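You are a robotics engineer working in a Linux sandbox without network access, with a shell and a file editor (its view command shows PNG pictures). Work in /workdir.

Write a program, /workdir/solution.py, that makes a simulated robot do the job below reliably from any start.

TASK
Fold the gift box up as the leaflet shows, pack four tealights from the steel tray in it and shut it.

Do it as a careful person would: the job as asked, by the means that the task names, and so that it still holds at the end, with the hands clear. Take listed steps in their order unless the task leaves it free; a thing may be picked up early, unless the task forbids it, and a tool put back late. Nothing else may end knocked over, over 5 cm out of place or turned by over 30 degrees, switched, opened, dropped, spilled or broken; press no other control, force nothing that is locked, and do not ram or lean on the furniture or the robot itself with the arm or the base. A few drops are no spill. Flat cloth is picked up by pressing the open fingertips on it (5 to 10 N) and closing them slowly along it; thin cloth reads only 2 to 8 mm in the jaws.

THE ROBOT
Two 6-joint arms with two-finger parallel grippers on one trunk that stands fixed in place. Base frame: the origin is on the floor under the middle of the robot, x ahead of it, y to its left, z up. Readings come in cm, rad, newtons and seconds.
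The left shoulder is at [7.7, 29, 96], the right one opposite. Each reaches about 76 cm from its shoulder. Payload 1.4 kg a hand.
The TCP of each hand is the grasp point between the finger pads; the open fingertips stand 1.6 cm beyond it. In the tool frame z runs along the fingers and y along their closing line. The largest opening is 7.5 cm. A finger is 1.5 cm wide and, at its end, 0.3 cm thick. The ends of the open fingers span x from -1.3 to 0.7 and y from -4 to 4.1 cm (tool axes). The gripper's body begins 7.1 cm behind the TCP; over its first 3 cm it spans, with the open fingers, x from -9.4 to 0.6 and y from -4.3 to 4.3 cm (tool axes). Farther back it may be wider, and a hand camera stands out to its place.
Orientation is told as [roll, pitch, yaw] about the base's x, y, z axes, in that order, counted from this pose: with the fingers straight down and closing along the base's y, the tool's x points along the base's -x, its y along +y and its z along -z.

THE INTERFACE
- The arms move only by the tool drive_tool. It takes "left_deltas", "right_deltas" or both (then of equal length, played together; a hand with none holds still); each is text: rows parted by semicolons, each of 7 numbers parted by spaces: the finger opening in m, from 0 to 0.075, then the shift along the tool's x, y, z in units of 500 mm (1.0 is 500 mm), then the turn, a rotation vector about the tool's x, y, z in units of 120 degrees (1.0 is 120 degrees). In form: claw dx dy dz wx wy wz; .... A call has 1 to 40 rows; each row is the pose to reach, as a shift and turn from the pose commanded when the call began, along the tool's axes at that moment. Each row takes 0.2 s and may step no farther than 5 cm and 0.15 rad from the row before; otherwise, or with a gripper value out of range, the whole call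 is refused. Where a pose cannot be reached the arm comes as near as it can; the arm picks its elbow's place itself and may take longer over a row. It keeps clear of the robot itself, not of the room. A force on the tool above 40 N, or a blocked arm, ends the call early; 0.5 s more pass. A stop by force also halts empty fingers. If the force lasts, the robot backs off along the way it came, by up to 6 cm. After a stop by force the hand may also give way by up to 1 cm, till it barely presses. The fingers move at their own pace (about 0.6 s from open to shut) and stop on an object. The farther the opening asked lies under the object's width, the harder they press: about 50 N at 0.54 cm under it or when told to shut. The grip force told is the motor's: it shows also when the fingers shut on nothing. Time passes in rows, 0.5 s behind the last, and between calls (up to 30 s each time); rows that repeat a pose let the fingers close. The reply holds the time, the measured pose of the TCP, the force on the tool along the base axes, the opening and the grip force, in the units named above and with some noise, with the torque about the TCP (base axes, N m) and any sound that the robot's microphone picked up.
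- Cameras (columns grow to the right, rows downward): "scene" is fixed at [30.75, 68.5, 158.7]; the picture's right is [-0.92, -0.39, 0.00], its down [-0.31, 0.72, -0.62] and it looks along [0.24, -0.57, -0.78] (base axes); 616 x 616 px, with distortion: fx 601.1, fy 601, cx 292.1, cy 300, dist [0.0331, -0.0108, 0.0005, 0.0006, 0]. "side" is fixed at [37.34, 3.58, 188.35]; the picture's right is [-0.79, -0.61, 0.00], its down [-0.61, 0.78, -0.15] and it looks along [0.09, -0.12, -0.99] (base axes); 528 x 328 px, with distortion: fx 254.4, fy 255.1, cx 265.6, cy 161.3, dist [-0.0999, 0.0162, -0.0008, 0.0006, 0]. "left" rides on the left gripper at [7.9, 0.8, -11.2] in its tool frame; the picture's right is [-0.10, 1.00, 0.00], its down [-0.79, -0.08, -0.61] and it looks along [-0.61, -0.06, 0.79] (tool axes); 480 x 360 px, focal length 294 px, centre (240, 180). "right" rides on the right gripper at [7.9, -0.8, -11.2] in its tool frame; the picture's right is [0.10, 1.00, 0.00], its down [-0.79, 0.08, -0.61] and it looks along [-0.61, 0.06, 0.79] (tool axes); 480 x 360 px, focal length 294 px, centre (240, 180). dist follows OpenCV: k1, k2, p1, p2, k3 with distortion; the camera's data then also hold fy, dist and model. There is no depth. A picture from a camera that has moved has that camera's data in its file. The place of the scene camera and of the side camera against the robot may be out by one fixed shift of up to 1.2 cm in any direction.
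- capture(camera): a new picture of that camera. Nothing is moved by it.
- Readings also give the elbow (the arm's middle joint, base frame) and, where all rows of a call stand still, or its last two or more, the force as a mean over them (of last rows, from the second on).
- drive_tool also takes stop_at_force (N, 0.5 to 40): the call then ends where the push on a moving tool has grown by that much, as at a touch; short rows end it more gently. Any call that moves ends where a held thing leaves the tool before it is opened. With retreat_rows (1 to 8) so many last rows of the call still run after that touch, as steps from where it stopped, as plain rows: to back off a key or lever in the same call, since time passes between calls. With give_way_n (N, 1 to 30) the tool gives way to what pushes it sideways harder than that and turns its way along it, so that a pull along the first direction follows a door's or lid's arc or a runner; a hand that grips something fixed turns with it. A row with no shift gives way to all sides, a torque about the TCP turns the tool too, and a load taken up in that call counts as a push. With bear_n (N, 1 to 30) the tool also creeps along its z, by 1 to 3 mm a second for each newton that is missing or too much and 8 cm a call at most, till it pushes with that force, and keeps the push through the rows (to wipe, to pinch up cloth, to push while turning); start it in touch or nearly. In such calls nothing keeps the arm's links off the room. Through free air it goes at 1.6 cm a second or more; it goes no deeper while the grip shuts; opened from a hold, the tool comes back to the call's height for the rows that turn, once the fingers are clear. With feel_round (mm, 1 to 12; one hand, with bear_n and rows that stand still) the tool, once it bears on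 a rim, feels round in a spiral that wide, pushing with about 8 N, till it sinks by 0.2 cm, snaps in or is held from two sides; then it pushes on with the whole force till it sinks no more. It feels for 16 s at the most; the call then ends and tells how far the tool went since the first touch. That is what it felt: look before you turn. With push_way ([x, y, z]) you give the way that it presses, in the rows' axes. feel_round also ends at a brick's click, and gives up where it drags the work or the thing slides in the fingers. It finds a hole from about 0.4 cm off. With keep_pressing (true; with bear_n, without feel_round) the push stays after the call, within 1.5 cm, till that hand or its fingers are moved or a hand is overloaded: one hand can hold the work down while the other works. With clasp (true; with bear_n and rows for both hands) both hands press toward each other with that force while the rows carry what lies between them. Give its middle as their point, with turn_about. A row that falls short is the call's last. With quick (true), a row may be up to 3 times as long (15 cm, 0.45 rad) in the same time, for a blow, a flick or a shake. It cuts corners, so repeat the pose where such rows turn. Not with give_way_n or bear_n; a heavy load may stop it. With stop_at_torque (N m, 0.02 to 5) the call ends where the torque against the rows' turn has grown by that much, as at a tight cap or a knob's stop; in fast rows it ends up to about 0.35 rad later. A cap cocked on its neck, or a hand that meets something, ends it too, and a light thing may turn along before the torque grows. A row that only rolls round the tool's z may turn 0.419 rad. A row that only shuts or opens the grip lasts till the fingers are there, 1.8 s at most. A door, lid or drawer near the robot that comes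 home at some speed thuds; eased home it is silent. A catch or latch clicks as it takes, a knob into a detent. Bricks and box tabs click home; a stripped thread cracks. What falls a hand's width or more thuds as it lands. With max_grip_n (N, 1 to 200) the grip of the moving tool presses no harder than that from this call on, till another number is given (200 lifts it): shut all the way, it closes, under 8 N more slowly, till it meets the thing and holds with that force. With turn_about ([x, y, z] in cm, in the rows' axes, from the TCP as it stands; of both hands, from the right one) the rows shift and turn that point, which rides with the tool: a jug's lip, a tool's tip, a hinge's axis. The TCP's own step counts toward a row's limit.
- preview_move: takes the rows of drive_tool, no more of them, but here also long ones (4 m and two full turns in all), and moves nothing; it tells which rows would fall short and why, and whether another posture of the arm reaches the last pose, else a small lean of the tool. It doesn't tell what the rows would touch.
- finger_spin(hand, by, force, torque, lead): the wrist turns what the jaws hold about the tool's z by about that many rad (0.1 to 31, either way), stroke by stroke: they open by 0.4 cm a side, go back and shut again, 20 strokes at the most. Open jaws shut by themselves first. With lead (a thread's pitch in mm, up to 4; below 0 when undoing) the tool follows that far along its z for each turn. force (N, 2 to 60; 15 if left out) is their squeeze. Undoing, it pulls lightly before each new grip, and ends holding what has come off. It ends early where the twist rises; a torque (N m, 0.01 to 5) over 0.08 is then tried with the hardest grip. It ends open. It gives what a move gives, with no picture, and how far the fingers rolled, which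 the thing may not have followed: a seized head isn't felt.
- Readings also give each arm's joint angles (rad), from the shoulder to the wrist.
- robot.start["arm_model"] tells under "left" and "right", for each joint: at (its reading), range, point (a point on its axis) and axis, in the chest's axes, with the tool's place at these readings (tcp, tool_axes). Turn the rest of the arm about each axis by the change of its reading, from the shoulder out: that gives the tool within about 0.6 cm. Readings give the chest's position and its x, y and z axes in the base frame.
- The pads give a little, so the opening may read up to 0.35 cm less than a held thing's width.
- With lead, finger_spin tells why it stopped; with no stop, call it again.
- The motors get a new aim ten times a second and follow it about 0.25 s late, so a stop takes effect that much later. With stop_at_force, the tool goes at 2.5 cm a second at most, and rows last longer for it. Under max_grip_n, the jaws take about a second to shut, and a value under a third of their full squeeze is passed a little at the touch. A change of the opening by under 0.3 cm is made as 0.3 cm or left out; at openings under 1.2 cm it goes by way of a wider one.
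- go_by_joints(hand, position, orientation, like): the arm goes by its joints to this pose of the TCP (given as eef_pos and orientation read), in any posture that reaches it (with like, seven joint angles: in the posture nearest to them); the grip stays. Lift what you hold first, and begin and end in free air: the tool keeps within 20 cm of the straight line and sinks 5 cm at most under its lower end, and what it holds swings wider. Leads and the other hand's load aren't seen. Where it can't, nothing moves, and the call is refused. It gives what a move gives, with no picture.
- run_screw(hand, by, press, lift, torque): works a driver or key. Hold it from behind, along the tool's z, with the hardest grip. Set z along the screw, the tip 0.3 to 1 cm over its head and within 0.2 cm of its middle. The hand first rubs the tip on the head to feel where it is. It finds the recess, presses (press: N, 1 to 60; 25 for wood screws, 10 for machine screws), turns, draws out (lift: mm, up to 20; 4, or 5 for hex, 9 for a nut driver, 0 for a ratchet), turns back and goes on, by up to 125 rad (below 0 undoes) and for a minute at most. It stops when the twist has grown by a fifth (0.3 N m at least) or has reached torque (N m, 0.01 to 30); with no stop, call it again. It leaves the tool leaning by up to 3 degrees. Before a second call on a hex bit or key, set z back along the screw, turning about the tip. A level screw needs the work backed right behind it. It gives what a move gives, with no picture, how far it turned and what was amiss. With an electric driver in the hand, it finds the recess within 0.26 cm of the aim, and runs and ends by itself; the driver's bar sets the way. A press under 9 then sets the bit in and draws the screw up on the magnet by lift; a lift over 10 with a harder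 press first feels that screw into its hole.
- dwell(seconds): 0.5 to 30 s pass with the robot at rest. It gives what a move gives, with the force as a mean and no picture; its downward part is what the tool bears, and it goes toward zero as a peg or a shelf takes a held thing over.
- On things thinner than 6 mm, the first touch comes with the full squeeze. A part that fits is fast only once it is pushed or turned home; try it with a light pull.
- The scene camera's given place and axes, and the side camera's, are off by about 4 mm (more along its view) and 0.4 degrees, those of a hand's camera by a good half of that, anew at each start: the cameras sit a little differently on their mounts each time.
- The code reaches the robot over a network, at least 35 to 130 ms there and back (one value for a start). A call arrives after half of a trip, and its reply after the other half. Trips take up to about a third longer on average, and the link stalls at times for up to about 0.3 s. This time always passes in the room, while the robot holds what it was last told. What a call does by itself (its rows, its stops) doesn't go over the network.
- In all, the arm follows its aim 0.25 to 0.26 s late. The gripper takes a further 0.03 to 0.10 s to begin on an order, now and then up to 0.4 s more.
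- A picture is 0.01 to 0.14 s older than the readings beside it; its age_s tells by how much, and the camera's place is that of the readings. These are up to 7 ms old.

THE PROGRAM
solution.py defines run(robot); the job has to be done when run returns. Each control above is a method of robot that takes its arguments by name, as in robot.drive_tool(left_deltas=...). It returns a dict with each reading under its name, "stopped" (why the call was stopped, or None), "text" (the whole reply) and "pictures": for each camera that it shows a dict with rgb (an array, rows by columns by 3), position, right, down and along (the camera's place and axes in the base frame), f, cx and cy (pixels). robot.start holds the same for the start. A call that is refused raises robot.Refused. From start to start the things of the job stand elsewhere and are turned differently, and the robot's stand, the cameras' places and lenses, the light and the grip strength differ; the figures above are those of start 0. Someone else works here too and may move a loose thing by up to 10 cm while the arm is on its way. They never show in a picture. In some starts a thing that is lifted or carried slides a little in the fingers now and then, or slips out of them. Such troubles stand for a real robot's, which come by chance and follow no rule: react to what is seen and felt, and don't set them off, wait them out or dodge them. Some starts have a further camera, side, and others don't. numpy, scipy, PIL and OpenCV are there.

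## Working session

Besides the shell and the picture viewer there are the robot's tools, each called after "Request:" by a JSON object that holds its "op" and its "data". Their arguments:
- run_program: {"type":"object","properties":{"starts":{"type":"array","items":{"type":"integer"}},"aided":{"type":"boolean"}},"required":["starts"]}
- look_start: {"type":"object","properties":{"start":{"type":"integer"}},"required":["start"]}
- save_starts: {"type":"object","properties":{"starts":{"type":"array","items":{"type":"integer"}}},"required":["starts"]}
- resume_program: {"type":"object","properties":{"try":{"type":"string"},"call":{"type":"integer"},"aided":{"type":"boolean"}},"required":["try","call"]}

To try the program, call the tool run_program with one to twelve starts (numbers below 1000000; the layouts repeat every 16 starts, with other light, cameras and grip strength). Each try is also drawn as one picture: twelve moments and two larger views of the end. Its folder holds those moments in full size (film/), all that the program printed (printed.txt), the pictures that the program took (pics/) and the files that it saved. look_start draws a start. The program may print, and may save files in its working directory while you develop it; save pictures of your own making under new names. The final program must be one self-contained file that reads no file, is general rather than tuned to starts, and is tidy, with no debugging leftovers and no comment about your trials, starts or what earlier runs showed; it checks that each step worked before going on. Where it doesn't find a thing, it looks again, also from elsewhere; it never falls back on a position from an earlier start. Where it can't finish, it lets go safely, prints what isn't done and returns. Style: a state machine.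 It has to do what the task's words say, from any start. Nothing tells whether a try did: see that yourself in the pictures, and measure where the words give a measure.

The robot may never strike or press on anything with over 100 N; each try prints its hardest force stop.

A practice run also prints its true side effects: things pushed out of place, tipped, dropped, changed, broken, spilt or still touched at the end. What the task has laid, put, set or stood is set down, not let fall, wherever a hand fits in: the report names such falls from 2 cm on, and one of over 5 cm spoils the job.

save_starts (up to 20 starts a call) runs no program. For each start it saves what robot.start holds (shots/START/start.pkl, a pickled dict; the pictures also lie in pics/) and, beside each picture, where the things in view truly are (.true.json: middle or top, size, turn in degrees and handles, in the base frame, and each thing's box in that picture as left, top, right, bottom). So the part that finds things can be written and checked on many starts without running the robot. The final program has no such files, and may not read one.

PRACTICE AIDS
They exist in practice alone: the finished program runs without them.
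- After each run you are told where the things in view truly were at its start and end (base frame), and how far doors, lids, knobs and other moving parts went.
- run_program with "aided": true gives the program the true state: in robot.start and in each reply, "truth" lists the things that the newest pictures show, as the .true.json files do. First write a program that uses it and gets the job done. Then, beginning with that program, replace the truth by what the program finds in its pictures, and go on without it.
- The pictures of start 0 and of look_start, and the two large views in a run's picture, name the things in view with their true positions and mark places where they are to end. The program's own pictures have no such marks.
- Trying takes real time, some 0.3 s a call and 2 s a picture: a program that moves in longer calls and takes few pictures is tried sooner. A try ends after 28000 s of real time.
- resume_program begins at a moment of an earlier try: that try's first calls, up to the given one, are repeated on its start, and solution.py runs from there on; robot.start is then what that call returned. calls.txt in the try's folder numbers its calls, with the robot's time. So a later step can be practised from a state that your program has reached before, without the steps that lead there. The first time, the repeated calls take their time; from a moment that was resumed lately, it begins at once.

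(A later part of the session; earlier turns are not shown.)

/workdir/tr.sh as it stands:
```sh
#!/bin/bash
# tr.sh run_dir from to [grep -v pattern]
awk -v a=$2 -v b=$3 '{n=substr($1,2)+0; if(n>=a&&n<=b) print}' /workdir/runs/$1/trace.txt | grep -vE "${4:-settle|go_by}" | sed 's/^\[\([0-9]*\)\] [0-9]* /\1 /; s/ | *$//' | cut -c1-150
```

Request:
{"op": "run_program", "data": {"starts": [4,5,6,8,9,10,12,14], "aided": true}}

```text
start 4: the program ran to its end; ended at 1278 s after 808 calls; force stops 0; side effects: none; picture: runs/097_start4/film.png
truly, at the start (base frame, cm): gift box middle [36.0, 14.0, 74.1], turned -172.0 degrees; tealight middle [29.7, -34.6, 75.4], turned 81.0 degrees; gift box inside top [36.0, 13.8, 74.3], turned -172.0 degrees; tealight middle [41.8, -36.0, 75.4], turned 61.0 degrees; tealight middle [35.9, -29.2, 75.4], turned 101.0 degrees; tealight middle [35.6, -41.4, 75.4], turned 41.0 degrees; steel tray middle [35.7, -35.3, 74.6], turned -139.0 degrees; gift box right lid wing middle [29.5, -9.1, 74.1], turned to 0.0 degrees (shut 90.0, open 0.0); gift box right back ear middle [27.1, 1.6, 74.1], turned to 0.0 degrees (shut 90.0, open 0.0); gift box lid middle [39.0, -7.5, 74.1], turned to 0.0 degrees (shut 90.0, open 0.0); gift box back wall middle [37.5, 3.0, 74.1], turned to -0.0 degrees (shut 90.0, open 0.0); gift box right side middle [25.5, 12.5, 74.1], turned to 0.0 degrees (shut 90.0, open 0.0); gift box lid flap middle [40.4, -17.5, 74.1], turned to 0.0 degrees (shut 90.0, open 0.0); gift box left lid wing middle [48.5, -6.5, 74.1], turned to 0.0 degrees (shut 90.0, open 0.0); gift box left back ear middle [47.9, 4.5, 74.1], turned to 0.0 degrees (shut 90.0, open 0.0); gift box right front ear middle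 [24.0, 23.6, 74.1], turned to -0.0 degrees (shut 90.0, open 0.0)
truly, at the end (base frame, cm): gift box middle [37.5, 9.4, 74.1], turned 174.0 degrees; gift box inside top [37.5, 9.2, 74.3], turned 174.0 degrees; tealight middle [34.4, 7.0, 75.3], turned 168.0 degrees; steel tray middle [36.1, -35.2, 74.6], turned -135.0 degrees; gift box wall top middle [38.3, 17.7, 79.0], turned to 79.8 degrees (shut 90.0, open 0.0); gift box right front ear middle [33.1, 18.2, 76.6], turned to 89.6 degrees (shut 90.0, open 0.0); gift box front wall middle [38.3, 18.0, 76.6], turned to 89.5 degrees (shut 90.0, open 0.0); gift box inner wall middle [38.3, 17.3, 76.7], turned to 99.2 degrees (shut 90.0, open 0.0); gift box lid flap middle [38.2, 16.9, 76.3], turned to 86.0 degrees (shut 90.0, open 0.0); gift box left front ear middle [43.4, 17.1, 76.5], turned to 89.6 degrees (shut 90.0, open 0.0); gift box right side middle [29.3, 10.2, 76.6], turned to 89.5 degrees (shut 90.0, open 0.0); gift box right lid wing middle [29.9, 9.7, 76.8], turned to 94.8 degrees (shut 90.0, open 0.0); gift box lid middle [37.4, 8.7, 78.6], turned to 93.9 degrees (shut 90.0, open 0.0); cloth middle [57.6, 60.2, 76.6], its own corners [[57.3, 60.3, 74.1], [53.3, 69.5, 75.0], [52.5, 55.2, 75.5], [52.1, 49.9, 74.1]], 20% lying open; gift box back wall middle [36.6, 0.7, 76.6], turned to 88.4 degrees (shut 90.0, open 0.0); gift box left lid wing middle [44.9, 8.2, 76.8], turned to 97.0 degrees (shut 90.0, open 0.0)
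truly, parts that move: gift box right lid wing turns from 90 (shut) to 0 (open) degrees: 0 at the start, 0 to 164.1 on the way, 94.8 at the end; gift box right back ear turns from 90 (shut) to 0 (open) degrees: 0 at the start, -28.1 to 137.7 on the way, 89.5 at the end; gift box lid turns from 90 (shut) to 0 (open) degrees: 0 at the start, -4.5 to 93.9 on the way, 93.9 at the end; gift box back wall turns from 90 (shut) to 0 (open) degrees: -0 at the start, -1.1 to 90.5 on the way, 88.4 at the end; gift box right side turns from 90 (shut) to 0 (open) degrees: 0 at the start, 0 to 148.3 on the way, 89.5 at the end; gift box lid flap turns from 90 (shut) to 0 (open) degrees: 0 at the start, 0 to 112.7 on the way, 86 at the end; gift box left lid wing turns from 90 (shut) to 0 (open) degrees: 0 at the start, 0 to 165.3 on the way, 97 at the end; gift box left back ear turns from 90 (shut) to 0 (open) degrees: 0 at the start, -74.1 to 157.2 on the way, 89.7 at the end

start 5: the program ran to its end; ended at 979 s after 634 calls; force stops 0; side effects: none; picture: runs/097_start5/film.png
truly, at the start (base frame, cm): gift box middle [29.9, 38.0, 74.1], turned -162.0 degrees; tealight middle [34.6, -19.3, 75.4], turned 21.0 degrees; gift box inside top [29.9, 37.8, 74.3], turned -162.0 degrees; tealight middle [42.3, -16.4, 75.4], turned 41.0 degrees; tealight middle [39.1, -8.0, 75.4], turned 81.0 degrees; tealight middle [31.4, -10.9, 75.4], turned 61.0 degrees; steel tray middle [36.9, -13.6, 74.6], turned -159.0 degrees; gift box lid flap middle [39.9, 7.9, 74.1], turned to 0.0 degrees (shut 90.0, open 0.0); gift box right lid wing middle [27.8, 14.2, 74.1], turned to 0.0 degrees (shut 90.0, open 0.0); gift box right back ear middle [23.4, 24.2,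 74.1], turned to 0.0 degrees (shut 90.0, open 0.0); gift box back wall middle [33.4, 27.5, 74.1], turned to -0.0 degrees (shut 90.0, open 0.0); gift box lid middle [36.7, 17.5, 74.1], turned to 0.0 degrees (shut 90.0, open 0.0); gift box right side middle [19.9, 34.7, 74.1], turned to 0.0 degrees (shut 90.0, open 0.0); gift box left lid wing middle [45.9, 20.2, 74.1], turned to 0.0 degrees (shut 90.0, open 0.0); gift box left back ear middle [43.4, 30.9, 74.1], turned to 0.0 degrees (shut 90.0, open 0.0); gift box left side middle [39.9, 41.4, 74.1], turned to 0.0 degrees (shut 90.0, open 0.0)
truly, at the end (base frame, cm): gift box middle [37.0, 10.4, 74.1], turned 177.0 degrees; tealight middle [41.2, 14.1, 75.3], turned 98.0 degrees; gift box inside top [37.0, 10.2, 74.3], turned 177.0 degrees; tealight middle [34.4, 14.0, 75.3], turned 154.0 degrees; tealight middle [40.6, 7.5, 75.3], turned 112.0 degrees; tealight middle [34.3, 7.9, 75.3], turned 170.0 degrees; leaflet middle [33.0, -54.4, 125.3], turned -180.0 degrees; gift box wall top middle [37.5, 18.7, 79.0], turned to 79.0 degrees (shut 90.0, open 0.0); gift box right front ear middle [32.3, 19.0, 76.6], turned to 89.6 degrees (shut 90.0, open 0.0); gift box front wall middle [37.5, 19.1, 76.6], turned to 89.5 degrees (shut 90.0, open 0.0); gift box inner wall middle [37.5, 18.4, 76.7], turned to 100.0 degrees (shut 90.0, open 0.0); gift box lid flap middle [37.4, 17.9, 76.3], turned to 85.0 degrees (shut 90.0, open 0.0); steel tray middle [38.4, -13.7, 74.6], turned -159.0 degrees; gift box left front ear middle [42.7, 18.4, 76.6], turned to 89.6 degrees (shut 90.0, open 0.0); gift box right side middle [28.9, 10.8, 76.6], turned to 89.7 degrees (shut 90.0, open 0.0); gift box right lid wing middle [29.5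, 10.3, 76.8], turned to 95.0 degrees (shut 90.0, open 0.0)
truly, parts that move: gift box lid flap turns from 90 (shut) to 0 (open) degrees: 0 at the start, 0 to 109.1 on the way, 85 at the end; gift box right lid wing turns from 90 (shut) to 0 (open) degrees: 0 at the start, 0 to 163.2 on the way, 95 at the end; gift box right back ear turns from 90 (shut) to 0 (open) degrees: 0 at the start, -26.6 to 152.3 on the way, 89.8 at the end; gift box back wall turns from 90 (shut) to 0 (open) degrees: -0 at the start, -0.3 to 90.6 on the way, 87.6 at the end; gift box lid turns from 90 (shut) to 0 (open) degrees: 0 at the start, -2 to 94.8 on the way, 94.7 at the end; gift box right side turns from 90 (shut) to 0 (open) degrees: 0 at the start, 0 to 147.3 on the way, 89.7 at the end; gift box left lid wing turns from 90 (shut) to 0 (open) degrees: 0 at the start, 0 to 167.1 on the way, 97.3 at the end; gift box left back ear turns from 90 (shut) to 0 (open) degrees: 0 at the start, -27.9 to 156.3 on the way, 89.4 at the end

start 6: the program ran to its end; ended at 1031 s after 696 calls; force stops 0; side effects: none; picture: runs/097_start6/film.png
truly, at the start (base frame, cm): gift box middle [38.6, 37.2, 74.1], turned -178.0 degrees; tealight middle [51.3, -12.0, 75.4], turned -28.0 degrees; gift box inside top [38.6, 37.0, 74.3], turned -178.0 degrees; tealight middle [42.3, -12.4, 75.4], turned -68.0 degrees; tealight middle [51.0, -3.8, 75.4], turned -48.0 degrees; tealight middle [42.0, -4.2, 75.4], turned -88.0 degrees; gift box right back ear middle [28.4, 25.9, 74.1], turned to 0.0 degrees (shut 90.0, open 0.0); gift box back wall middle [38.9, 26.1, 74.1], turned to -0.0 degrees (shut 90.0, open 0.0); gift box right lid wing middle [29.6, 15.0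, 74.1], turned to 0.0 degrees (shut 90.0, open 0.0); gift box lid middle [39.2, 15.6, 74.1], turned to 0.0 degrees (shut 90.0, open 0.0); gift box right side middle [28.0, 36.9, 74.1], turned to 0.0 degrees (shut 90.0, open 0.0); gift box left lid wing middle [48.8, 15.5, 74.1], turned to 0.0 degrees (shut 90.0, open 0.0); gift box left back ear middle [49.4, 26.5, 74.1], turned to 0.0 degrees (shut 90.0, open 0.0); gift box lid flap middle [39.5, 5.5, 74.1], turned to 0.0 degrees (shut 90.0, open 0.0); steel tray middle [46.7, -8.1, 74.6], turned 92.0 degrees; gift box left side middle [49.2, 37.5, 74.1], turned to 0.0 degrees (shut 90.0, open 0.0)
truly, at the end (base frame, cm): gift box middle [39.4, 12.8, 74.1], turned 178.0 degrees; tealight middle [43.0, 17.6, 75.3], turned -21.0 degrees; gift box inside top [39.4, 12.6, 74.3], turned 178.0 degrees; tealight middle [36.6, 18.0, 75.3], turned 83.0 degrees; tealight middle [41.1, 13.0, 75.3], turned -9.0 degrees; tealight middle [35.5, 13.0, 75.3], turned 111.0 degrees; gift box wall top middle [39.8, 25.3, 77.4], turned to 52.2 degrees (shut 90.0, open 0.0); gift box inner wall middle [39.7, 23.2, 78.8], turned to 63.4 degrees (shut 90.0, open 0.0); leaflet middle [43.0, -54.4, 125.3], turned -180.0 degrees; gift box right front ear middle [34.4, 21.5, 76.6], turned to 85.5 degrees (shut 90.0, open 0.0); gift box front wall middle [39.7, 23.4, 75.6], turned to 36.8 degrees (shut 90.0, open 0.0); gift box lid flap middle [39.7, 20.7, 76.3], turned to 78.3 degrees (shut 90.0, open 0.0); gift box right side middle [31.2, 13.0, 76.6], turned to 89.6 degrees (shut 90.0, open 0.0); gift box right lid wing middle [31.7, 12.7, 76.7], turned to 91.3 degrees (shut 90.0, open 0.0); gift box lid middle [39.4, 12.2, 78.6],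 turned to 93.1 degrees (shut 90.0, open 0.0); steel tray middle [47.1, -8.7, 74.6], turned 96.0 degrees
truly, parts that move: gift box right back ear turns from 90 (shut) to 0 (open) degrees: 0 at the start, -33.8 to 147.2 on the way, 89.5 at the end; gift box back wall turns from 90 (shut) to 0 (open) degrees: -0 at the start, -0.4 to 91.7 on the way, 89.3 at the end; gift box right lid wing turns from 90 (shut) to 0 (open) degrees: 0 at the start, 0 to 163.9 on the way, 91.3 at the end; gift box lid turns from 90 (shut) to 0 (open) degrees: 0 at the start, -3.1 to 93.1 on the way, 93.1 at the end; gift box right side turns from 90 (shut) to 0 (open) degrees: 0 at the start, 0 to 149.7 on the way, 89.6 at the end; gift box left lid wing turns from 90 (shut) to 0 (open) degrees: 0 at the start, 0 to 166.2 on the way, 93.1 at the end; gift box left back ear turns from 90 (shut) to 0 (open) degrees: 0 at the start, -68 to 166 on the way, 93.2 at the end; gift box lid flap turns from 90 (shut) to 0 (open) degrees: 0 at the start, 0 to 110.2 on the way, 78.3 at the end

start 8: the program ran to its end; ended at 853 s after 526 calls; force stops 0; side effects: gift tray was pushed out of place; gift left back ear is still touched; picture: runs/097_start8/film.png
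truly, at the start (base frame, cm): gift box middle [49.7, 36.2, 74.1], turned -156.0 degrees; tealight middle [48.1, -16.2, 75.4], turned 110.0 degrees; gift box inside top [49.8, 36.0, 74.3], turned -156.0 degrees; tealight middle [42.8, -22.4, 75.4], turned 90.0 degrees; tealight middle [49.7, -28.2, 75.4], turned 50.0 degrees; tealight middle [55.0, -22.0, 75.4], turned 70.0 degrees; steel tray middle [48.9, -22.2, 74.6], turned -130.0 degrees; gift box right back ear middle [44.5, 21.8, 74.1], turned to 0.0 degrees (shut 90.0, open 0.0); gift box right lid wing middle [49.7, 12.2, 74.1], turned to 0.0 degrees (shut 90.0, open 0.0); gift box right side middle [40.0, 31.9, 74.1], turned to -0.0 degrees (shut 90.0, open 0.0); gift box back wall middle [54.1, 26.0, 74.1], turned to -0.0 degrees (shut 90.0, open 0.0); gift box lid middle [58.4, 16.3, 74.1], turned to 0.0 degrees (shut 90.0, open 0.0); gift box right front ear middle [35.6, 42.2, 74.1], turned to -0.0 degrees (shut 90.0, open 0.0); gift box lid flap middle [62.4, 7.1, 74.1], turned to 0.0 degrees (shut 90.0, open 0.0)
truly, at the end (base frame, cm): gift box middle [19.9, -1.0, 15.4], turned -5.0 degrees; tealight middle [41.1, -35.1, 75.4], turned 149.0 degrees; gift box inside top [19.8, -1.1, 15.3], turned -5.0 degrees; tealight middle [41.0, -43.7, 75.4], turned 130.0 degrees; tealight middle [50.0, -43.7, 75.4], turned 90.0 degrees; tealight middle [50.0, -35.5, 75.4], turned 110.0 degrees; steel tray middle [45.5, -39.7, 74.6], turned -90.0 degrees
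truly, parts that move: gift box right back ear turns from 90 (shut) to 0 (open) degrees: 0 at the start, -22.6 to 172 on the way, 103 at the end; gift box right lid wing turns from 90 (shut) to 0 (open) degrees: 0 at the start, 0 to 3.2 on the way, 3.2 at the end; gift box right side turns from 90 (shut) to 0 (open) degrees: -0 at the start, -0 to 144.4 on the way, 89 at the end; gift box back wall turns from 90 (shut) to 0 (open) degrees: -0 at the start, -1.4 to 0.5 on the way, -0 at the end; gift box lid turns from 90 (shut) to 0 (open) degrees: 0 at the start, -0.1 to 0.1 on the way, 0 at the end; gift box right front ear turns from 90 (shut) to 0 (open) degrees: -0 at the start, -22.6 to 145.6 on the way, 89.6 at the end; gift box lid flap turns from 90 (shut) to 0 (open) degrees: 0 at the start, 0 to 0.1 on the way, 0.1 at the end; gift box front wall turns from 90 (shut) to 0 (open) degrees: -0 at the start, -0.1 to 90.6 on the way, 89.4 at the end

start 9: the program ran to its end; ended at 960 s after 645 calls; force stops 1, the hardest at 40 N; side effects: none; picture: runs/097_start9/film.png
truly, at the start (base frame, cm): gift box middle [48.7, 22.9, 74.1], turned 172.0 degrees; tealight middle [51.0, -31.9, 75.4], turned 115.0 degrees; gift box inside top [48.6, 22.7, 74.3], turned 172.0 degrees; tealight middle [61.8, -26.3, 75.4], turned 95.0 degrees; tealight middle [59.7, -34.2, 75.4], turned 75.0 degrees; tealight middle [53.1, -24.0, 75.4], turned 135.0 degrees; gift box right lid wing middle [36.0, 2.5, 74.1], turned to 0.0 degrees (shut 90.0, open 0.0); gift box right back ear middle [36.6, 13.5, 74.1], turned to 0.0 degrees (shut 90.0, open 0.0); gift box right side middle [38.2, 24.4, 74.1], turned to 0.0 degrees (shut 90.0, open 0.0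); gift box lid middle [45.5, 1.5, 74.1], turned to -0.0 degrees (shut 90.0, open 0.0); gift box back wall middle [47.1, 11.9, 74.1], turned to -0.0 degrees (shut 90.0, open 0.0); gift box lid flap middle [44.1, -8.5, 74.1], turned to 0.0 degrees (shut 90.0, open 0.0); gift box left lid wing middle [54.9, -0.2, 74.1], turned to 0.0 degrees (shut 90.0, open 0.0); gift box right front ear middle [39.8, 35.5, 74.1], turned to -0.0 degrees (shut 90.0, open 0.0); gift box left back ear middle [57.5, 10.4, 74.1], turned to 0.0 degrees (shut 90.0, open 0.0); leaflet middle [53.0, -69.4, 125.3], turned -180.0 degrees
truly, at the end (base frame, cm): gift box middle [39.0, 7.6, 74.1], turned 178.0 degrees; tealight middle [42.4, 10.7, 75.3], turned -154.0 degrees; gift box inside top [39.0, 7.5, 74.3], turned 178.0 degrees; tealight middle [35.5, 10.9, 75.3], turned 166.0 degrees; tealight middle [41.7, 4.0, 75.3], turned -165.0 degrees; gift box wall top middle [39.4, 16.0, 79.0], turned to 81.6 degrees (shut 90.0, open 0.0); gift box right front ear middle [34.1, 16.2, 76.6], turned to 89.6 degrees (shut 90.0, open 0.0); gift box front wall middle [39.4, 16.3, 76.6], turned to 89.5 degrees (shut 90.0, open 0.0); gift box inner wall middle [39.4, 15.6, 76.7], turned to 97.5 degrees (shut 90.0, open 0.0); gift box lid flap middle [39.3, 15.1, 76.3], turned to 85.0 degrees (shut 90.0, open 0.0); steel tray middle [56.9, -28.5, 74.6], turned -102.0 degrees; gift box left front ear middle [44.6, 15.8, 76.6], turned to 89.6 degrees (shut 90.0, open 0.0); gift box right side middle [30.9, 8.0, 76.6], turned to 89.7 degrees (shut 90.0, open 0.0); gift box right lid wing middle [31.5, 7.5, 76.8], turned to 95.4 degrees (shut 90.0, open 0.0); gift box lid middle [39.0, 6.9, 78.6], turned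 to 94.7 degrees (shut 90.0, open 0.0); gift box right back ear middle [33.2, -0.5, 76.6], turned to 89.4 degrees (shut 90.0, open 0.0)
truly, parts that move: gift box right lid wing turns from 90 (shut) to 0 (open) degrees: 0 at the start, 0 to 164.2 on the way, 95.4 at the end; gift box right back ear turns from 90 (shut) to 0 (open) degrees: 0 at the start, -34.5 to 143.9 on the way, 89.4 at the end; gift box right side turns from 90 (shut) to 0 (open) degrees: 0 at the start, 0 to 149.8 on the way, 89.7 at the end; gift box lid turns from 90 (shut) to 0 (open) degrees: -0 at the start, -2.2 to 94.7 on the way, 94.7 at the end; gift box back wall turns from 90 (shut) to 0 (open) degrees: -0 at the start, -0.8 to 90.5 on the way, 87.6 at the end; gift box lid flap turns from 90 (shut) to 0 (open) degrees: 0 at the start, 0 to 112.4 on the way, 85 at the end; gift box left lid wing turns from 90 (shut) to 0 (open) degrees: 0 at the start, 0 to 165.9 on the way, 96.5 at the end; gift box right front ear turns from 90 (shut) to 0 (open) degrees: -0 at the start, -34 to 147.3 on the way, 89.6 at the end

start 10: the program ran to its end; ended at 449 s after 282 calls; force stops 0; side effects: gift tray was pushed out of place; gift is still touched; picture: runs/097_start10/film.png
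truly, at the start (base frame, cm): gift box middle [42.3, 22.8, 74.1], turned -168.0 degrees; tealight middle [46.5, -35.2, 75.4], turned 78.0 degrees; gift box inside top [42.3, 22.6, 74.3], turned -168.0 degrees; tealight middle [37.7, -33.4, 75.4], turned 118.0 degrees; tealight middle [48.2, -27.2, 75.4], turned 98.0 degrees; tealight middle [39.4, -25.4, 75.4], turned 138.0 degrees; gift box right back ear middle [34.3, 9.8, 74.1], turned to 0.0 degrees (shut 90.0, open 0.0); gift box right side middle [32.0, 20.6, 74.1], turned to -0.0 degrees (shut 90.0, open 0.0); gift box right lid wing middle [37.6, -0.7, 74.1], turned to 0.0 degrees (shut 90.0, open 0.0); gift box back wall middle [44.7, 12.0, 74.1], turned to -0.0 degrees (shut 90.0, open 0.0); gift box lid middle [46.9, 1.7, 74.1], turned to 0.0 degrees (shut 90.0, open 0.0); gift box right front ear middle [29.6, 31.6, 74.1], turned to -0.0 degrees (shut 90.0, open 0.0); gift box left back ear middle [55.0, 14.3, 74.1], turned to 0.0 degrees (shut 90.0, open 0.0); gift box lid flap middle [49.0, -8.2, 74.1], turned to 0.0 degrees (shut 90.0, open 0.0); gift box left lid wing middle [56.3, 3.4, 74.1], turned to 0.0 degrees (shut 90.0, open 0.0); gift box front wall middle [40.0, 33.6, 74.1], turned to -0.0 degrees (shut 90.0, open 0.0)
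truly, at the end (base frame, cm): gift box middle [40.1, 6.3, 74.1], turned 179.0 degrees; tealight middle [47.8, -43.2, 75.4], turned 89.0 degrees; gift box inside top [40.1, 6.1, 74.3], turned 179.0 degrees; tealight middle [38.7, -42.9, 75.4], turned 128.0 degrees; tealight middle [48.0, -35.1, 75.4], turned 109.0 degrees; tealight middle [39.0, -34.7, 75.4], turned 148.0 degrees; gift box back wall middle [39.8, -4.8, 74.2], turned to 0.0 degrees (shut 90.0, open 0.0); gift box right back ear middle [31.2, -4.5, 76.5], turned to -8.8 degrees (shut 90.0, open 0.0); gift box right side middle [31.8, 6.5, 76.6], turned to 87.2 degrees (shut 90.0, open 0.0); gift box inner wall middle [40.4, 22.8, 74.2], turned to -0.0 degrees (shut 90.0, open 0.0); gift box wall top middle [40.3, 20.1, 74.2], turned to -0.1 degrees (shut 90.0, open 0.0); gift box left back ear middle [49.4, -4.5, 76.6], turned to -32.3 degrees (shut 90.0, open 0.0); gift box left side middle [48.1, 6.2, 76.6], turned to 91.9 degrees (shut 90.0, open 0.0); gift box lid middle [39.6, -15.3, 74.2], turned to -0.0 degrees (shut 90.0, open 0.0); gift box front wall middle [40.3, 17.4, 74.2], turned to 0.3 degrees (shut 90.0, open 0.0); gift box right lid wing middle [30.1, -15.4, 74.2], turned to 0.0 degrees (shut 90.0, open 0.0)
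truly, parts that move: gift box right back ear turns from 90 (shut) to 0 (open) degrees: 0 at the start, -24.4 to 0 on the way, -8.8 at the end; gift box right side turns from 90 (shut) to 0 (open) degrees: -0 at the start, -0 to 145.9 on the way, 87.2 at the end; gift box right lid wing turns from 90 (shut) to 0 (open) degrees: 0 at the start, 0 to 0 on the way, 0 at the end; gift box back wall turns from 90 (shut) to 0 (open) degrees: -0 at the start, -1 to 0.2 on the way, 0 at the end; gift box lid turns from 90 (shut) to 0 (open) degrees: 0 at the start, -0.1 to 0.1 on the way, -0 at the end; gift box right front ear turns from 90 (shut) to 0 (open) degrees: -0 at the start, -24.2 to 142.7 on the way, 84.6 at the end; gift box left back ear turns from 90 (shut) to 0 (open) degrees: 0 at the start, -63.3 to 0.1 on the way, -32.3 at the end; gift box lid flap turns from 90 (shut) to 0 (open) degrees: 0 at the start, 0 to 0 on the way, 0 at the end

start 12: the program ran to its end; ended at 622 s after 440 calls; force stops 0; side effects: gift tray was pushed out of place; gift is still touched; picture: runs/097_start12/film.png
truly, at the start (base frame, cm): gift box middle [49.8, 35.0, 74.1], turned -169.0 degrees; tealight middle [51.5, -17.9, 75.4], turned -92.0 degrees; gift box inside top [49.9, 34.8, 74.3], turned -169.0 degrees; tealight middle [58.7, -14.0, 75.4], turned -112.0 degrees; tealight middle [47.3, -10.0, 75.4], turned -132.0 degrees; tealight middle [54.5, -6.1, 75.4], turned -152.0 degrees; gift box right back ear middle [41.6, 22.2, 74.1], turned to 0.0 degrees (shut 90.0, open 0.0); gift box right lid wing middle [44.7, 11.6, 74.1], turned to 0.0 degrees (shut 90.0, open 0.0); gift box right side middle [39.5, 33.0, 74.1], turned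 to 0.0 degrees (shut 90.0, open 0.0); gift box back wall middle [52.0, 24.1, 74.1], turned to -0.0 degrees (shut 90.0, open 0.0); gift box lid middle [54.0, 13.8, 74.1], turned to 0.0 degrees (shut 90.0, open 0.0); gift box right front ear middle [37.3, 44.0, 74.1], turned to -0.0 degrees (shut 90.0, open 0.0); steel tray middle [53.0, -12.0, 74.6], turned 28.0 degrees; gift box lid flap middle [55.9, 3.9, 74.1], turned to 0.0 degrees (shut 90.0, open 0.0); gift box front wall middle [47.7, 45.9, 74.1], turned to -0.0 degrees (shut 90.0, open 0.0); gift box left back ear middle [62.3, 26.2, 74.1], turned to 0.0 degrees (shut 90.0, open 0.0)
truly, at the end (base frame, cm): gift box middle [41.3, 6.1, 74.1], turned 179.0 degrees; tealight middle [40.8, -48.3, 75.4], turned -121.0 degrees; gift box inside top [41.3, 5.9, 74.3], turned 179.0 degrees; tealight middle [49.0, -48.4, 75.4], turned -140.0 degrees; tealight middle [40.9, -39.3, 75.4], turned -161.0 degrees; tealight middle [49.1, -39.4, 75.4], turned 180.0 degrees; gift box back wall middle [41.2, -5.0, 74.2], turned to 0.1 degrees (shut 90.0, open 0.0); gift box right back ear middle [32.4, -4.8, 76.5], turned to -12.3 degrees (shut 90.0, open 0.0); gift box right side middle [33.1, 6.1, 76.6], turned to 88.6 degrees (shut 90.0, open 0.0); gift box inner wall middle [41.4, 18.5, 77.9], turned to 58.6 degrees (shut 90.0, open 0.0); gift box wall top middle [41.4, 19.6, 75.6], turned to 49.0 degrees (shut 90.0, open 0.0); gift box left side middle [49.4, 6.0, 76.6], turned to 91.9 degrees (shut 90.0, open 0.0); gift box left back ear middle [51.0, -4.4, 76.6], turned to -40.8 degrees (shut 90.0, open 0.0); gift box front wall middle [41.4, 17.1, 74.7], turned to 13.1 degrees (shut 90.0, open 0.0); gift box right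 front ear middle [36.1, 14.6, 76.6], turned to 86.5 degrees (shut 90.0, open 0.0); gift box lid middle [41.1, -15.6, 74.2], turned to -0.1 degrees (shut 90.0, open 0.0)
truly, parts that move: gift box right back ear turns from 90 (shut) to 0 (open) degrees: 0 at the start, -28.3 to 0 on the way, -12.3 at the end; gift box right lid wing turns from 90 (shut) to 0 (open) degrees: 0 at the start, 0 to 0 on the way, 0 at the end; gift box right side turns from 90 (shut) to 0 (open) degrees: 0 at the start, 0 to 148.3 on the way, 88.6 at the end; gift box back wall turns from 90 (shut) to 0 (open) degrees: -0 at the start, -1.6 to 0.9 on the way, 0.1 at the end; gift box lid turns from 90 (shut) to 0 (open) degrees: 0 at the start, -0.1 to 0 on the way, -0.1 at the end; gift box right front ear turns from 90 (shut) to 0 (open) degrees: -0 at the start, -27.8 to 145.9 on the way, 86.5 at the end; gift box lid flap turns from 90 (shut) to 0 (open) degrees: 0 at the start, 0 to 0 on the way, -0 at the end; gift box front wall turns from 90 (shut) to 0 (open) degrees: -0 at the start, -0.1 to 90.8 on the way, 13.1 at the end

start 14: the program ran to its end; ended at 537 s after 376 calls; force stops 0; side effects: gift tray was pushed out of place; picture: runs/097_start14/film.png
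truly, at the start (base frame, cm): gift box middle [46.1, 42.2, 74.1], turned 170.0 degrees; tealight middle [47.8, -9.2, 75.4], turned 147.0 degrees; gift box inside top [46.1, 42.1, 74.3], turned 170.0 degrees; tealight middle [36.0, -12.3, 75.4], turned -153.0 degrees; tealight middle [42.8, -16.8, 75.4], turned -173.0 degrees; tealight middle [40.9, -4.8, 75.4], turned 167.0 degrees; gift box right lid wing middle [33.0, 22.2, 74.1], turned to 0.0 degrees (shut 90.0, open 0.0); gift box right back ear middle [33.9, 33.1, 74.1], turned to 0.0 degrees (shut 90.0, open 0.0); gift box lid middle [42.5, 20.9, 74.1], turned to 0.0 degrees (shut 90.0, open 0.0); gift box back wall middle [44.3, 31.3, 74.1], turned to -0.0 degrees (shut 90.0, open 0.0); gift box lid flap middle [40.8, 11.0, 74.1], turned to 0.0 degrees (shut 90.0, open 0.0); gift box right side middle [35.7, 44.0, 74.1], turned to 0.0 degrees (shut 90.0, open 0.0); gift box left lid wing middle [51.9, 19.0, 74.1], turned to 0.0 degrees (shut 90.0, open 0.0); leaflet middle [43.0, -59.4, 125.3], turned -180.0 degrees; gift box left back ear middle [54.7, 29.6, 74.1], turned to 0.0 degrees (shut 90.0, open 0.0); steel tray middle [41.9, -10.8, 74.6], turned -33.0 degrees
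truly, at the end (base frame, cm): gift box middle [40.9, -2.0, 74.2], turned 179.0 degrees; tealight middle [45.8, -40.8, 75.4], turned 179.0 degrees; gift box inside top [40.9, -2.2, 74.3], turned 179.0 degrees; tealight middle [37.3, -49.6, 75.4], turned -121.0 degrees; tealight middle [45.6, -49.8, 75.4], turned -141.0 degrees; tealight middle [37.5, -40.6, 75.4], turned -162.0 degrees; gift box right side middle [32.7, -1.9, 76.6], turned to 89.1 degrees (shut 90.0, open 0.0); gift box right front ear middle [35.8, 6.6, 76.6], turned to 86.8 degrees (shut 90.0, open 0.0); gift box front wall middle [41.0, 8.2, 76.1], turned to 52.0 degrees (shut 90.0, open 0.0); gift box inner wall middle [41.0, 7.5, 79.7], turned to 62.5 degrees (shut 90.0, open 0.0); gift box wall top middle [41.1, 9.6, 78.3], turned to 39.5 degrees (shut 90.0, open 0.0); gift box left front ear middle [46.2, 6.0, 76.5], turned to 94.3 degrees (shut 90.0, open 0.0); gift box left side middle [49.0, -2.1, 76.6], turned to 91.8 degrees (shut 90.0, open 0.0); gift box right back ear middle [32.0, -12.8, 76.5], turned to -13.9 degrees (shut 90.0, open 0.0); gift box back wall middle [40.8, -13.1, 74.2], turned to -0.0 degrees (shut 90.0, open 0.0); gift box left back ear middle [50.3, -12.7, 76.6], turned to -32.9 degrees (shut 90.0, open 0.0)
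truly, parts that move: gift box right lid wing turns from 90 (shut) to 0 (open) degrees: 0 at the start, 0 to 0.1 on the way, 0.1 at the end; gift box right back ear turns from 90 (shut) to 0 (open) degrees: 0 at the start, -30.7 to 0.2 on the way, -13.9 at the end; gift box lid turns from 90 (shut) to 0 (open) degrees: 0 at the start, -0.1 to 0.1 on the way, -0.1 at the end; gift box back wall turns from 90 (shut) to 0 (open) degrees: -0 at the start, -0.3 to 0.6 on the way, -0 at the end; gift box lid flap turns from 90 (shut) to 0 (open) degrees: 0 at the start, 0 to 0 on the way, 0 at the end; gift box right side turns from 90 (shut) to 0 (open) degrees: 0 at the start, 0 to 148.9 on the way, 89.1 at the end; gift box left lid wing turns from 90 (shut) to 0 (open) degrees: 0 at the start, 0 to 0.1 on the way, 0.1 at the end; gift box left back ear turns from 90 (shut) to 0 (open) degrees: 0 at the start, -65.8 to 0.1 on the way, -32.9 at the end
```

```bash
cd /workdir && python sm.py 097
```

```text
## 097_start4 |first@28 44:s-=7 52:s-=21 63:s-=80 |far@63 91:s-=95,fe-=-16(-41) |near@91 118:s+=11 127:s+=19 157:s+=65 165:s+=87 |front_ears@165 190:s+=82,fe+=86 209:s-=83,fe-=95 219:s+=89 231:s-=92 |front@231 256:fr=14 281:fr=51,rim=21(40),in=23(2) |roll_front@281 319:fr=91,rim=90(70),in=90(108) |back_ears@345 380:be+=59 393:be+=72 !!Failed back ear+ does not stay in in fold_back_ears/fold_ear 446!click !!Failed back ear+ does not stay in in fold_back_ears/fold_ear 503:be+=81 523:be-=89 |wings@525 541:w+=13 550:w+=22 561:w+=67 569:w+=95 584:w-=18 596:w-=79 606:w-=97 |flap@606 622:fl=13(20) 631:fl=24(34) 642:fl=53 |pack@642 646:fr=97? 656:fr=96(90) |lid@718 722:rim=94(80) 736!S 755:bk=7? 763:bk=42?,lid=8 |shut_lid@763 772:bk=90,lid=58,be+=82(90),fe-=102(90) 782:lid=89(94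),fl=65(86) |return_tray@782 |finish@806
  END None call 808 t 1278 real 1566 in=99 rim=80 | 37.5 9.4 174
## 097_start5 |first@27 43:s-=14 53:s-=76 |far@53 78:s-=88 |near@78 105:s+=19 116:s+=70 126:s+=87 |front_ears@126 150:s+=82,fe+=87 170:s-=73,fe-=89 180:s+=88 192:s-=88 |front@192 205:fr=13 229:fr=56(50),rim=26(49),in=26(2) |roll_front@229 253:fr=91,rim=90(70),in=90(108) |back_ears@279 317:be+=64 341:be+=89 360:be-=92 |wings@362 378:w+=19 390:w+=71 416:w+=95 430:w-=16 442:w-=80 452:w-=98 |flap@452 467:fl=15(20) 479:fl=53 |pack@479 493:fr=97(90) 511!? |lid@559 563:fr=91 580:bk=8? 588:bk=41?,lid=9 |shut_lid@588 596:bk=91,lid=64,fe+=103(90) 606:lid=92,fl=66(85) |return_tray@612 |finish@632
  END None call 634 t 979 real 1152 in=100 rim=79 | 37.0 10.4 177
## 097_start6 !!Failed tray is not where it was in move_tray_aside/slide_tray |first@48 64:s-=16 76:s-=78 |far@76 104:s-=93,fe-=-17(-37) |near@104 129:s+=14 138:s+=24 167:s+=66 175:s+=89 |front_ears@175 200:fe+=90 218:s-=82,fe-=99 240:s-=92 |front@240 266:fr=15 292:fr=52,rim=21(40),in=21(2) |roll_front@292 319:fr=91,rim=90(70),in=90(108),fe-=99(90) |back_ears@343 378:be+=86 398:be-=93 |wings@400 404:fr=94(83),rim=89(61),in=90(72)LOST !!Lost box is not where it was in raise_wings/fold_up/look 406!thud 415:fr=101(51),rim=88(54),in=90(65) 424:fe+=96(88) 439:w+=15 451:w+=68 459:w+=95 473:w-=17 485:w-=78 495:w-=97 |flap@495 511:fl=15(20) 523:fl=55 |pack@523 531!? 550!? 556:fr=99(44) 583:be-=93(77) 601:s+=82 |lid@601 609:fr=92(27),rim=88(62) 640:bk=7?,s-=87,be-=86? 648:rim=81(66),bk=40?,lid=13,fe+=93(100) |shut_lid@648 655:fr=92(37),rim=80(56),bk=90,lid=62,be+=86(101),be-=82(106) 665:lid=92,fl=70(78),s+=81(90),fe+=93(86) 669:s+=90,be-=82(93) |return_tray@671 |finish@694
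  END None call 696 t 1031 real 1173 fr=37 in=63 fl=78 rim=52 | 39.4 12.8 178
## 097_start8 |first@28 44:s+=11 53:s+=18 65:s+=64 |far@65 90:s-=9 99:s-=23 111:s-=77 121:s-=90 |near@121 146:s+=85 154:fe+=-24(-9) |front_ears@154 178:fe+=86 198:s-=80,fe-=91 219:s-=91 |front@219 245:fr=12 270:fr=53,rim=27(48),in=27(2),s-=97(91) |roll_front@270 281:s+=21(87) 308:fr=91,rim=90(78),in=90(101) 313!click |back_ears@317 328:be+=25(-9) 342:be+=52(22) 355:be+=0(32) 372:s+=28(92),be+=0(67) !!Failed back ear+ does not stay in in fold_back_ears/fold_ear 379:s+=-1(92) 411:be+=25(70) 425:be+=52(71) 438:be+=25(103) !!Failed back ear+ does not stay in in fold_back_ears/fold_ear 445:be+=85(103) 468:be-=89 |wings@470 . 482!thud 486:LOST !!Lost box is not where it was in raise_wings/fold_up/look !!Lost box is not to be seen in recover/survey !!Lost box is not to be seen in recover/survey
  END raise_wings call 526 t 852 real 1133 bk=-0 fr=89 in=96 be-=90 fe-=90 w-=0 s-=91 lid=0 fl=0 be+=103 fe+=90 w+=3 s+=89 rim=83 | 19.9 -1.0 -5 tilt 128
## 097_start9 |first@28 44:s+=12 52:s+=23 64:s+=66 |far@64 89:s-=18 100:s-=78 103!F !!Stopped r10 force on tool passed i in raise_far_side/raise_side/fold_up 108:fe-=-16(-1) 121:s-=93 |near@121 147:s+=89 |front_ears@147 172:s+=84,fe+=87 192:s-=82,fe-=94 202:s+=90 214:s-=92 |front@214 239:fr=15 264:fr=53,rim=23(44),in=24(2) |roll_front@264 283!click 289:fr=90,rim=89(81),in=90(98) |back_ears@289 316:be+=84 336:be-=90 |wings@338 354:w+=12 385:w+=69 393:w+=96 409:w-=14(21) 418:w-=37 424!B 430:w-=72 440:w-=94 |flap@440 455:fl=13(20) 463:fl=27(35) 475:fl=54 |pack@475 490:fr=96(90) 572:be-=90(79) |lid@572 576:rim=99(81) 601:bk=42?,lid=8 |shut_lid@601 610:bk=91,lid=62 620:lid=86(95),fl=65(85) |return_tray@620 |finish@643
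  END None call 645 t 960 real 1075 in=98 rim=82 | 39.0 7.6 178
## 097_start10 |first@27 43:s+=14 53:s+=24 64:s+=69 |far@64 90:s-=18 102:s-=79 111:s-=92,fe-=-16(-32) |near@111 140:s+=86 |front_ears@140 165:fe+=84 183:s-=82,fe-=95 205:s-=92 |front@205 ENOUGH in raise_front_wall
  END raise_front_wall call 282 t 449 real 459 bk=0 fr=0 in=-0 be-=-32 fe-=96 w-=0 s-=92 lid=-0 fl=0 be+=-9 fe+=85 w+=0 s+=87 rim=-0 | 40.1 6.3 179
## 097_start12 |first@27 43:s+=9 52:s+=17 63:s+=67 |far@63 92:s-=8 101:s-=20 113:s-=77 123:s-=94,fe-=-16(-41) |near@123 147:s+=88 |front_ears@147 171:fe+=86 191:s-=82,fe-=97 213:s-=92 |front@213 240:fr=13 264:fr=52,rim=23(39),in=21(4) |roll_front@264 291:rim=56,in=60,fe-=97(90) 312:fr=50(16),rim=66(54),in=67 333:rim=74(54),in=75(63),s+=79(87),fe+=107(86),fe-=114(99) 344:s+=90 348:fr=43(18) 367:fr=18,rim=53,in=58,fe+=91(86),fe-=102 !!Failed box has left its place in roll_front_wall/tuck_front/look 407:fr=25 440:fr=12,fe-=93 ENOUGH in roll_front_wall
  END roll_front_wall call 440 t 622 real 684 bk=0 fr=13 in=59 be-=-41 fe-=93 w-=1 s-=92 lid=-0 fl=-0 be+=-12 fe+=86 w+=0 s+=89 rim=49 | 41.3 6.1 179
## 097_start14 |first@27 42:s+=14 54:s+=67 |far@54 78:s-=15 90:s-=78 100:s-=93,fe-=-16(-33) |near@100 127:s+=88 |front_ears@127 151:s+=83,fe+=86 170:s-=81,fe-=94 180:s+=89 192:s-=92 |front@192 217:fr=12 243:fr=52,rim=22(39),in=20(2) |roll_front@243 269:rim=57,in=60 290:fr=59(51),in=51(62) 333:fr=66(52),rim=51(42) 358:fr=59(52) 376:fr=51 !!Failed box has left its place in roll_front_wall/tuck_front/look ENOUGH in roll_front_wall
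  END roll_front_wall call 376 t 536 real 609 bk=-0 fr=52 in=62 be-=-33 fe-=94 w-=0 s-=92 lid=-0 fl=0 be+=-14 fe+=87 w+=0 s+=89 rim=40 | 40.9 -2.0 179
```

```bash
cd /workdir; X="settle|go_by|look|release|approach|hold_floor|rise|right_wall|dwell$"; f() { ./tr.sh $1 $2 $3 "$X" | sed -E 's/r(aise|oll)_front_wall\///; s/ (l|r) / /' | cut -c1-110; }; echo 14; f 097_start14 233 266; echo 5; f 097_start5 236 278; grep -n "click" runs/097_start[456]/log.txt | cut -c1-120
```

```text
14
233 sweep_front 0.3,-5.2,11.3 err 0.3,0.4,0.1 g7.5 N0 F6 | fr=91 in=9 fe+=90 rim=12
234 sweep_front 0.2,-4.9,11.0 err 0.2,0.1,0.0 g7.5 N0 F6 | in=11 fe+=92 rim=14
235 sweep_front 0.2,-4.5,10.7 err 0.2,-0.2,0.2 g7.5 N0 F7 | in=12 rim=21
236 sweep_front 0.2,-4.0,10.3 err 0.2,-0.1,0.4 g7.4 N0 F8 | rim=34
237 sweep_front 0.1,-3.0,9.2 err 0.1,0.3,0.4 g7.4 N0 F2 | rim=56
238 sweep_front 0.3,-2.3,7.8 err 0.3,0.5,0.4 g7.4 N0 F9 | in=13 fe+=91 rim=68
239 sweep_front/wait dwell | fr=89 in=12 fe+=90 rim=74
240 sweep_front 0.0,-16.2,13.0 err 0.0,0.4,-0.0 g7.5 N0 F5 | fr=51 in=2 rim=39
247 tuck_front 0.0,-14.1,6.9 err 0.0,-0.1,0.4 g4.7 N0 F3
249 tuck_front 0.5,-8.6,6.0 err 0.5,-0.1,-0.5 g4.6 N0 F6 | fr=83 fe+=89 s+=88 rim=45
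250 tuck_front 0.4,-7.7,5.6 err 0.4,0.1,0.1 g4.7 N0 F4 | fr=88 in=3 rim=54
251 tuck_front 0.4,-7.1,4.7 err 0.4,0.1,0.2 g4.7 N0 F2 | fr=90 in=9 fe+=90 rim=67
252 tuck_front 0.5,-7.2,3.9 err 0.5,-0.1,0.3 g4.3 N0 F9 | in=24 rim=73
253 tuck_front 0.3,-6.9,3.0 err 0.3,0.3,0.3 g3.7 N1 F7 | in=21 s+=90 rim=94
254 tuck_front 0.2,-7.1,2.6 err 0.2,0.2,0.7 g3.2 N2 F10 | in=30 fe-=94 rim=98
255 tuck_front -0.2,-7.1,1.3 err -0.2,0.2,0.2 g3.2 N2 F7 | in=46
256 tuck_front -0.5,-7.1,0.4 err -0.5,0.2,-0.1 g3.2 N2 F5 | in=53 fe-=92
257 tuck_front -0.7,-7.1,0.1 err -0.7,0.2,-0.2 g3.2 N2 F5
258 tuck_front -0.4,-7.3,0.2 err -0.4,0.2,-0.2 g2.5 N8 F5 | fr=89 in=64 fe-=90 rim=96
259 tuck_front -0.6,-7.7,0.3 err -0.6,0.2,-0.0 g1.8 N11 F1 | in=93 rim=76 | 39.3 7.5 -179 tilt 1
260 tuck_front -0.7,-7.6,0.4 err -0.7,0.2,0.0 g1.7 N11 F3
261 tuck_front -0.6,-8.1,0.2 err -0.6,0.0,-0.1 g1.2 N0 F1 | fr=90 in=107 rim=70 | 39.3 7.5 -178
262 tuck_front -0.6,-8.0,0.3 err -0.6,0.1,-0.0 g1.2 N1 F3
263 tuck_front -0.7,-8.2,0.4 err -0.7,0.6,0.0 g0.8 N36 F6 | in=111 | 39.3 7.4 -179
264 tuck_front -0.4,-7.9,0.3 err -0.4,0.3,-0.1 g0.8 N36 F5 |  | 39.3 7.4 -178
265 tuck_front -0.3,-7.9,0.3 err -0.3,0.4,-0.1 g0.8 N36 F3 |  | 39.2 7.4 -178
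266 tuck_front -0.5,-8.1,11.1 err -0.5,0.2,0.1 g3.0 N0 F2 | fr=52 in=62 fe+=87 rim=54 | 39.2 9.0 -178
5
236 tuck_front 0.1,-7.0,4.5 err 0.1,0.3,0.1 g4.7 N0 F2 | fr=90 in=5 fe-=92 fe+=92 rim=75
237 tuck_front 0.2,-6.9,3.6 err 0.2,0.2,0.1 g4.4 N0 F6 | in=9 s-=89 s+=89 rim=90
238 tuck_front 0.2,-6.8,3.2 err 0.2,0.3,0.5 g3.7 N1 F8 | in=14 s-=90 s+=90 rim=98
239 tuck_front 0.1,-6.8,2.6 err 0.1,0.5,0.6 g3.5 N1 F7 | in=29
240 tuck_front -0.1,-7.0,1.3 err -0.1,0.3,0.2 g3.2 N1 F6 | in=47 fe-=91 fe+=90
241 tuck_front -0.3,-7.0,0.1 err -0.3,0.3,-0.4 g3.2 N1 F4 | in=54
242 tuck_front -0.3,-7.1,-0.0 err -0.3,0.2,-0.4 g3.2 N2 F4
243 tuck_front -0.2,-7.2,0.2 err -0.2,0.3,-0.1 g2.5 N10 F4 | fr=89 in=64 fe-=90 fe+=90 rim=96
244 tuck_front -0.3,-8.0,0.2 err -0.3,-0.2,-0.1 g1.8 N0 F1 | fr=90 in=108 s-=89 s+=89 rim=70 | 38.3 8.5 -180
245 tuck_front -0.4,-7.9,0.4 err -0.4,-0.1,0.0 g1.8 N0 F5
246 tuck_front -0.3,-7.9,0.4 err -0.3,0.2,0.0 g1.2 N0 F4
247 tuck_front -0.3,-8.2,0.4 err -0.3,0.5,0.0 g0.8 N51 F4 | in=110 | 38.2 8.5 -180
248 tuck_front -0.1,-8.0,0.3 err -0.1,0.3,-0.0 g0.8 N51 F6
249 tuck_front -0.1,-8.0,0.3 err -0.1,0.3,-0.0 g0.8 N51 F3 |  | 38.2 8.5 -179
250 tuck_front -0.3,-8.1,11.0 err -0.3,0.1,0.0 g3.0 N0 F2 | in=108
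256 press_front_home 0.2,-8.7,6.1 err 0.2,-0.2,-0.1 g0.0 N39 F2
258 press_front_home 0.4,-8.5,5.0 err 0.4,0.0,-0.2 g0.0 N40 F7
259 press_front_home 0.5,-8.5,4.9 err 0.5,0.0,-0.3 g0.0 N39 F9
260 press_front_home 0.5,-8.4,4.8 err 0.5,0.1,-0.4 g0.0 N39 F15
261 press_front_home 0.7,-8.4,4.8 err 0.6,0.1,-0.4 g0.0 N39 F19
262 press_front_home 0.8,-8.5,4.6 err 0.8,0.1,-0.6 g0.0 N39 F19
263 press_front_home -0.0,-8.4,11.3 err -0.0,0.1,0.1 g0.0 N40 F2
269 press_front_home 0.2,-8.7,6.3 err 0.2,-0.2,0.1 g0.0 N39 F2
271 press_front_home 0.3,-8.6,5.0 err 0.3,-0.1,-0.2 g0.0 N39 F7 | in=108
272 press_front_home 0.5,-8.5,4.9 err 0.5,-0.0,-0.3 g0.0 N39 F11
273 press_front_home 0.4,-8.5,4.8 err 0.4,-0.0,-0.4 g0.0 N39 F13
274 press_front_home 0.6,-8.6,4.7 err 0.6,-0.1,-0.5 g0.0 N39 F17
275 press_front_home 0.6,-8.5,4.7 err 0.6,-0.0,-0.5 g0.0 N39 F20
276 press_front_home -0.1,-8.4,11.2 err -0.1,0.1,-0.0 g0.0 N39 F2
runs/097_start4/log.txt:80:   [446] fold_back_ears/fold_ear !! ['heard: click, click']
```

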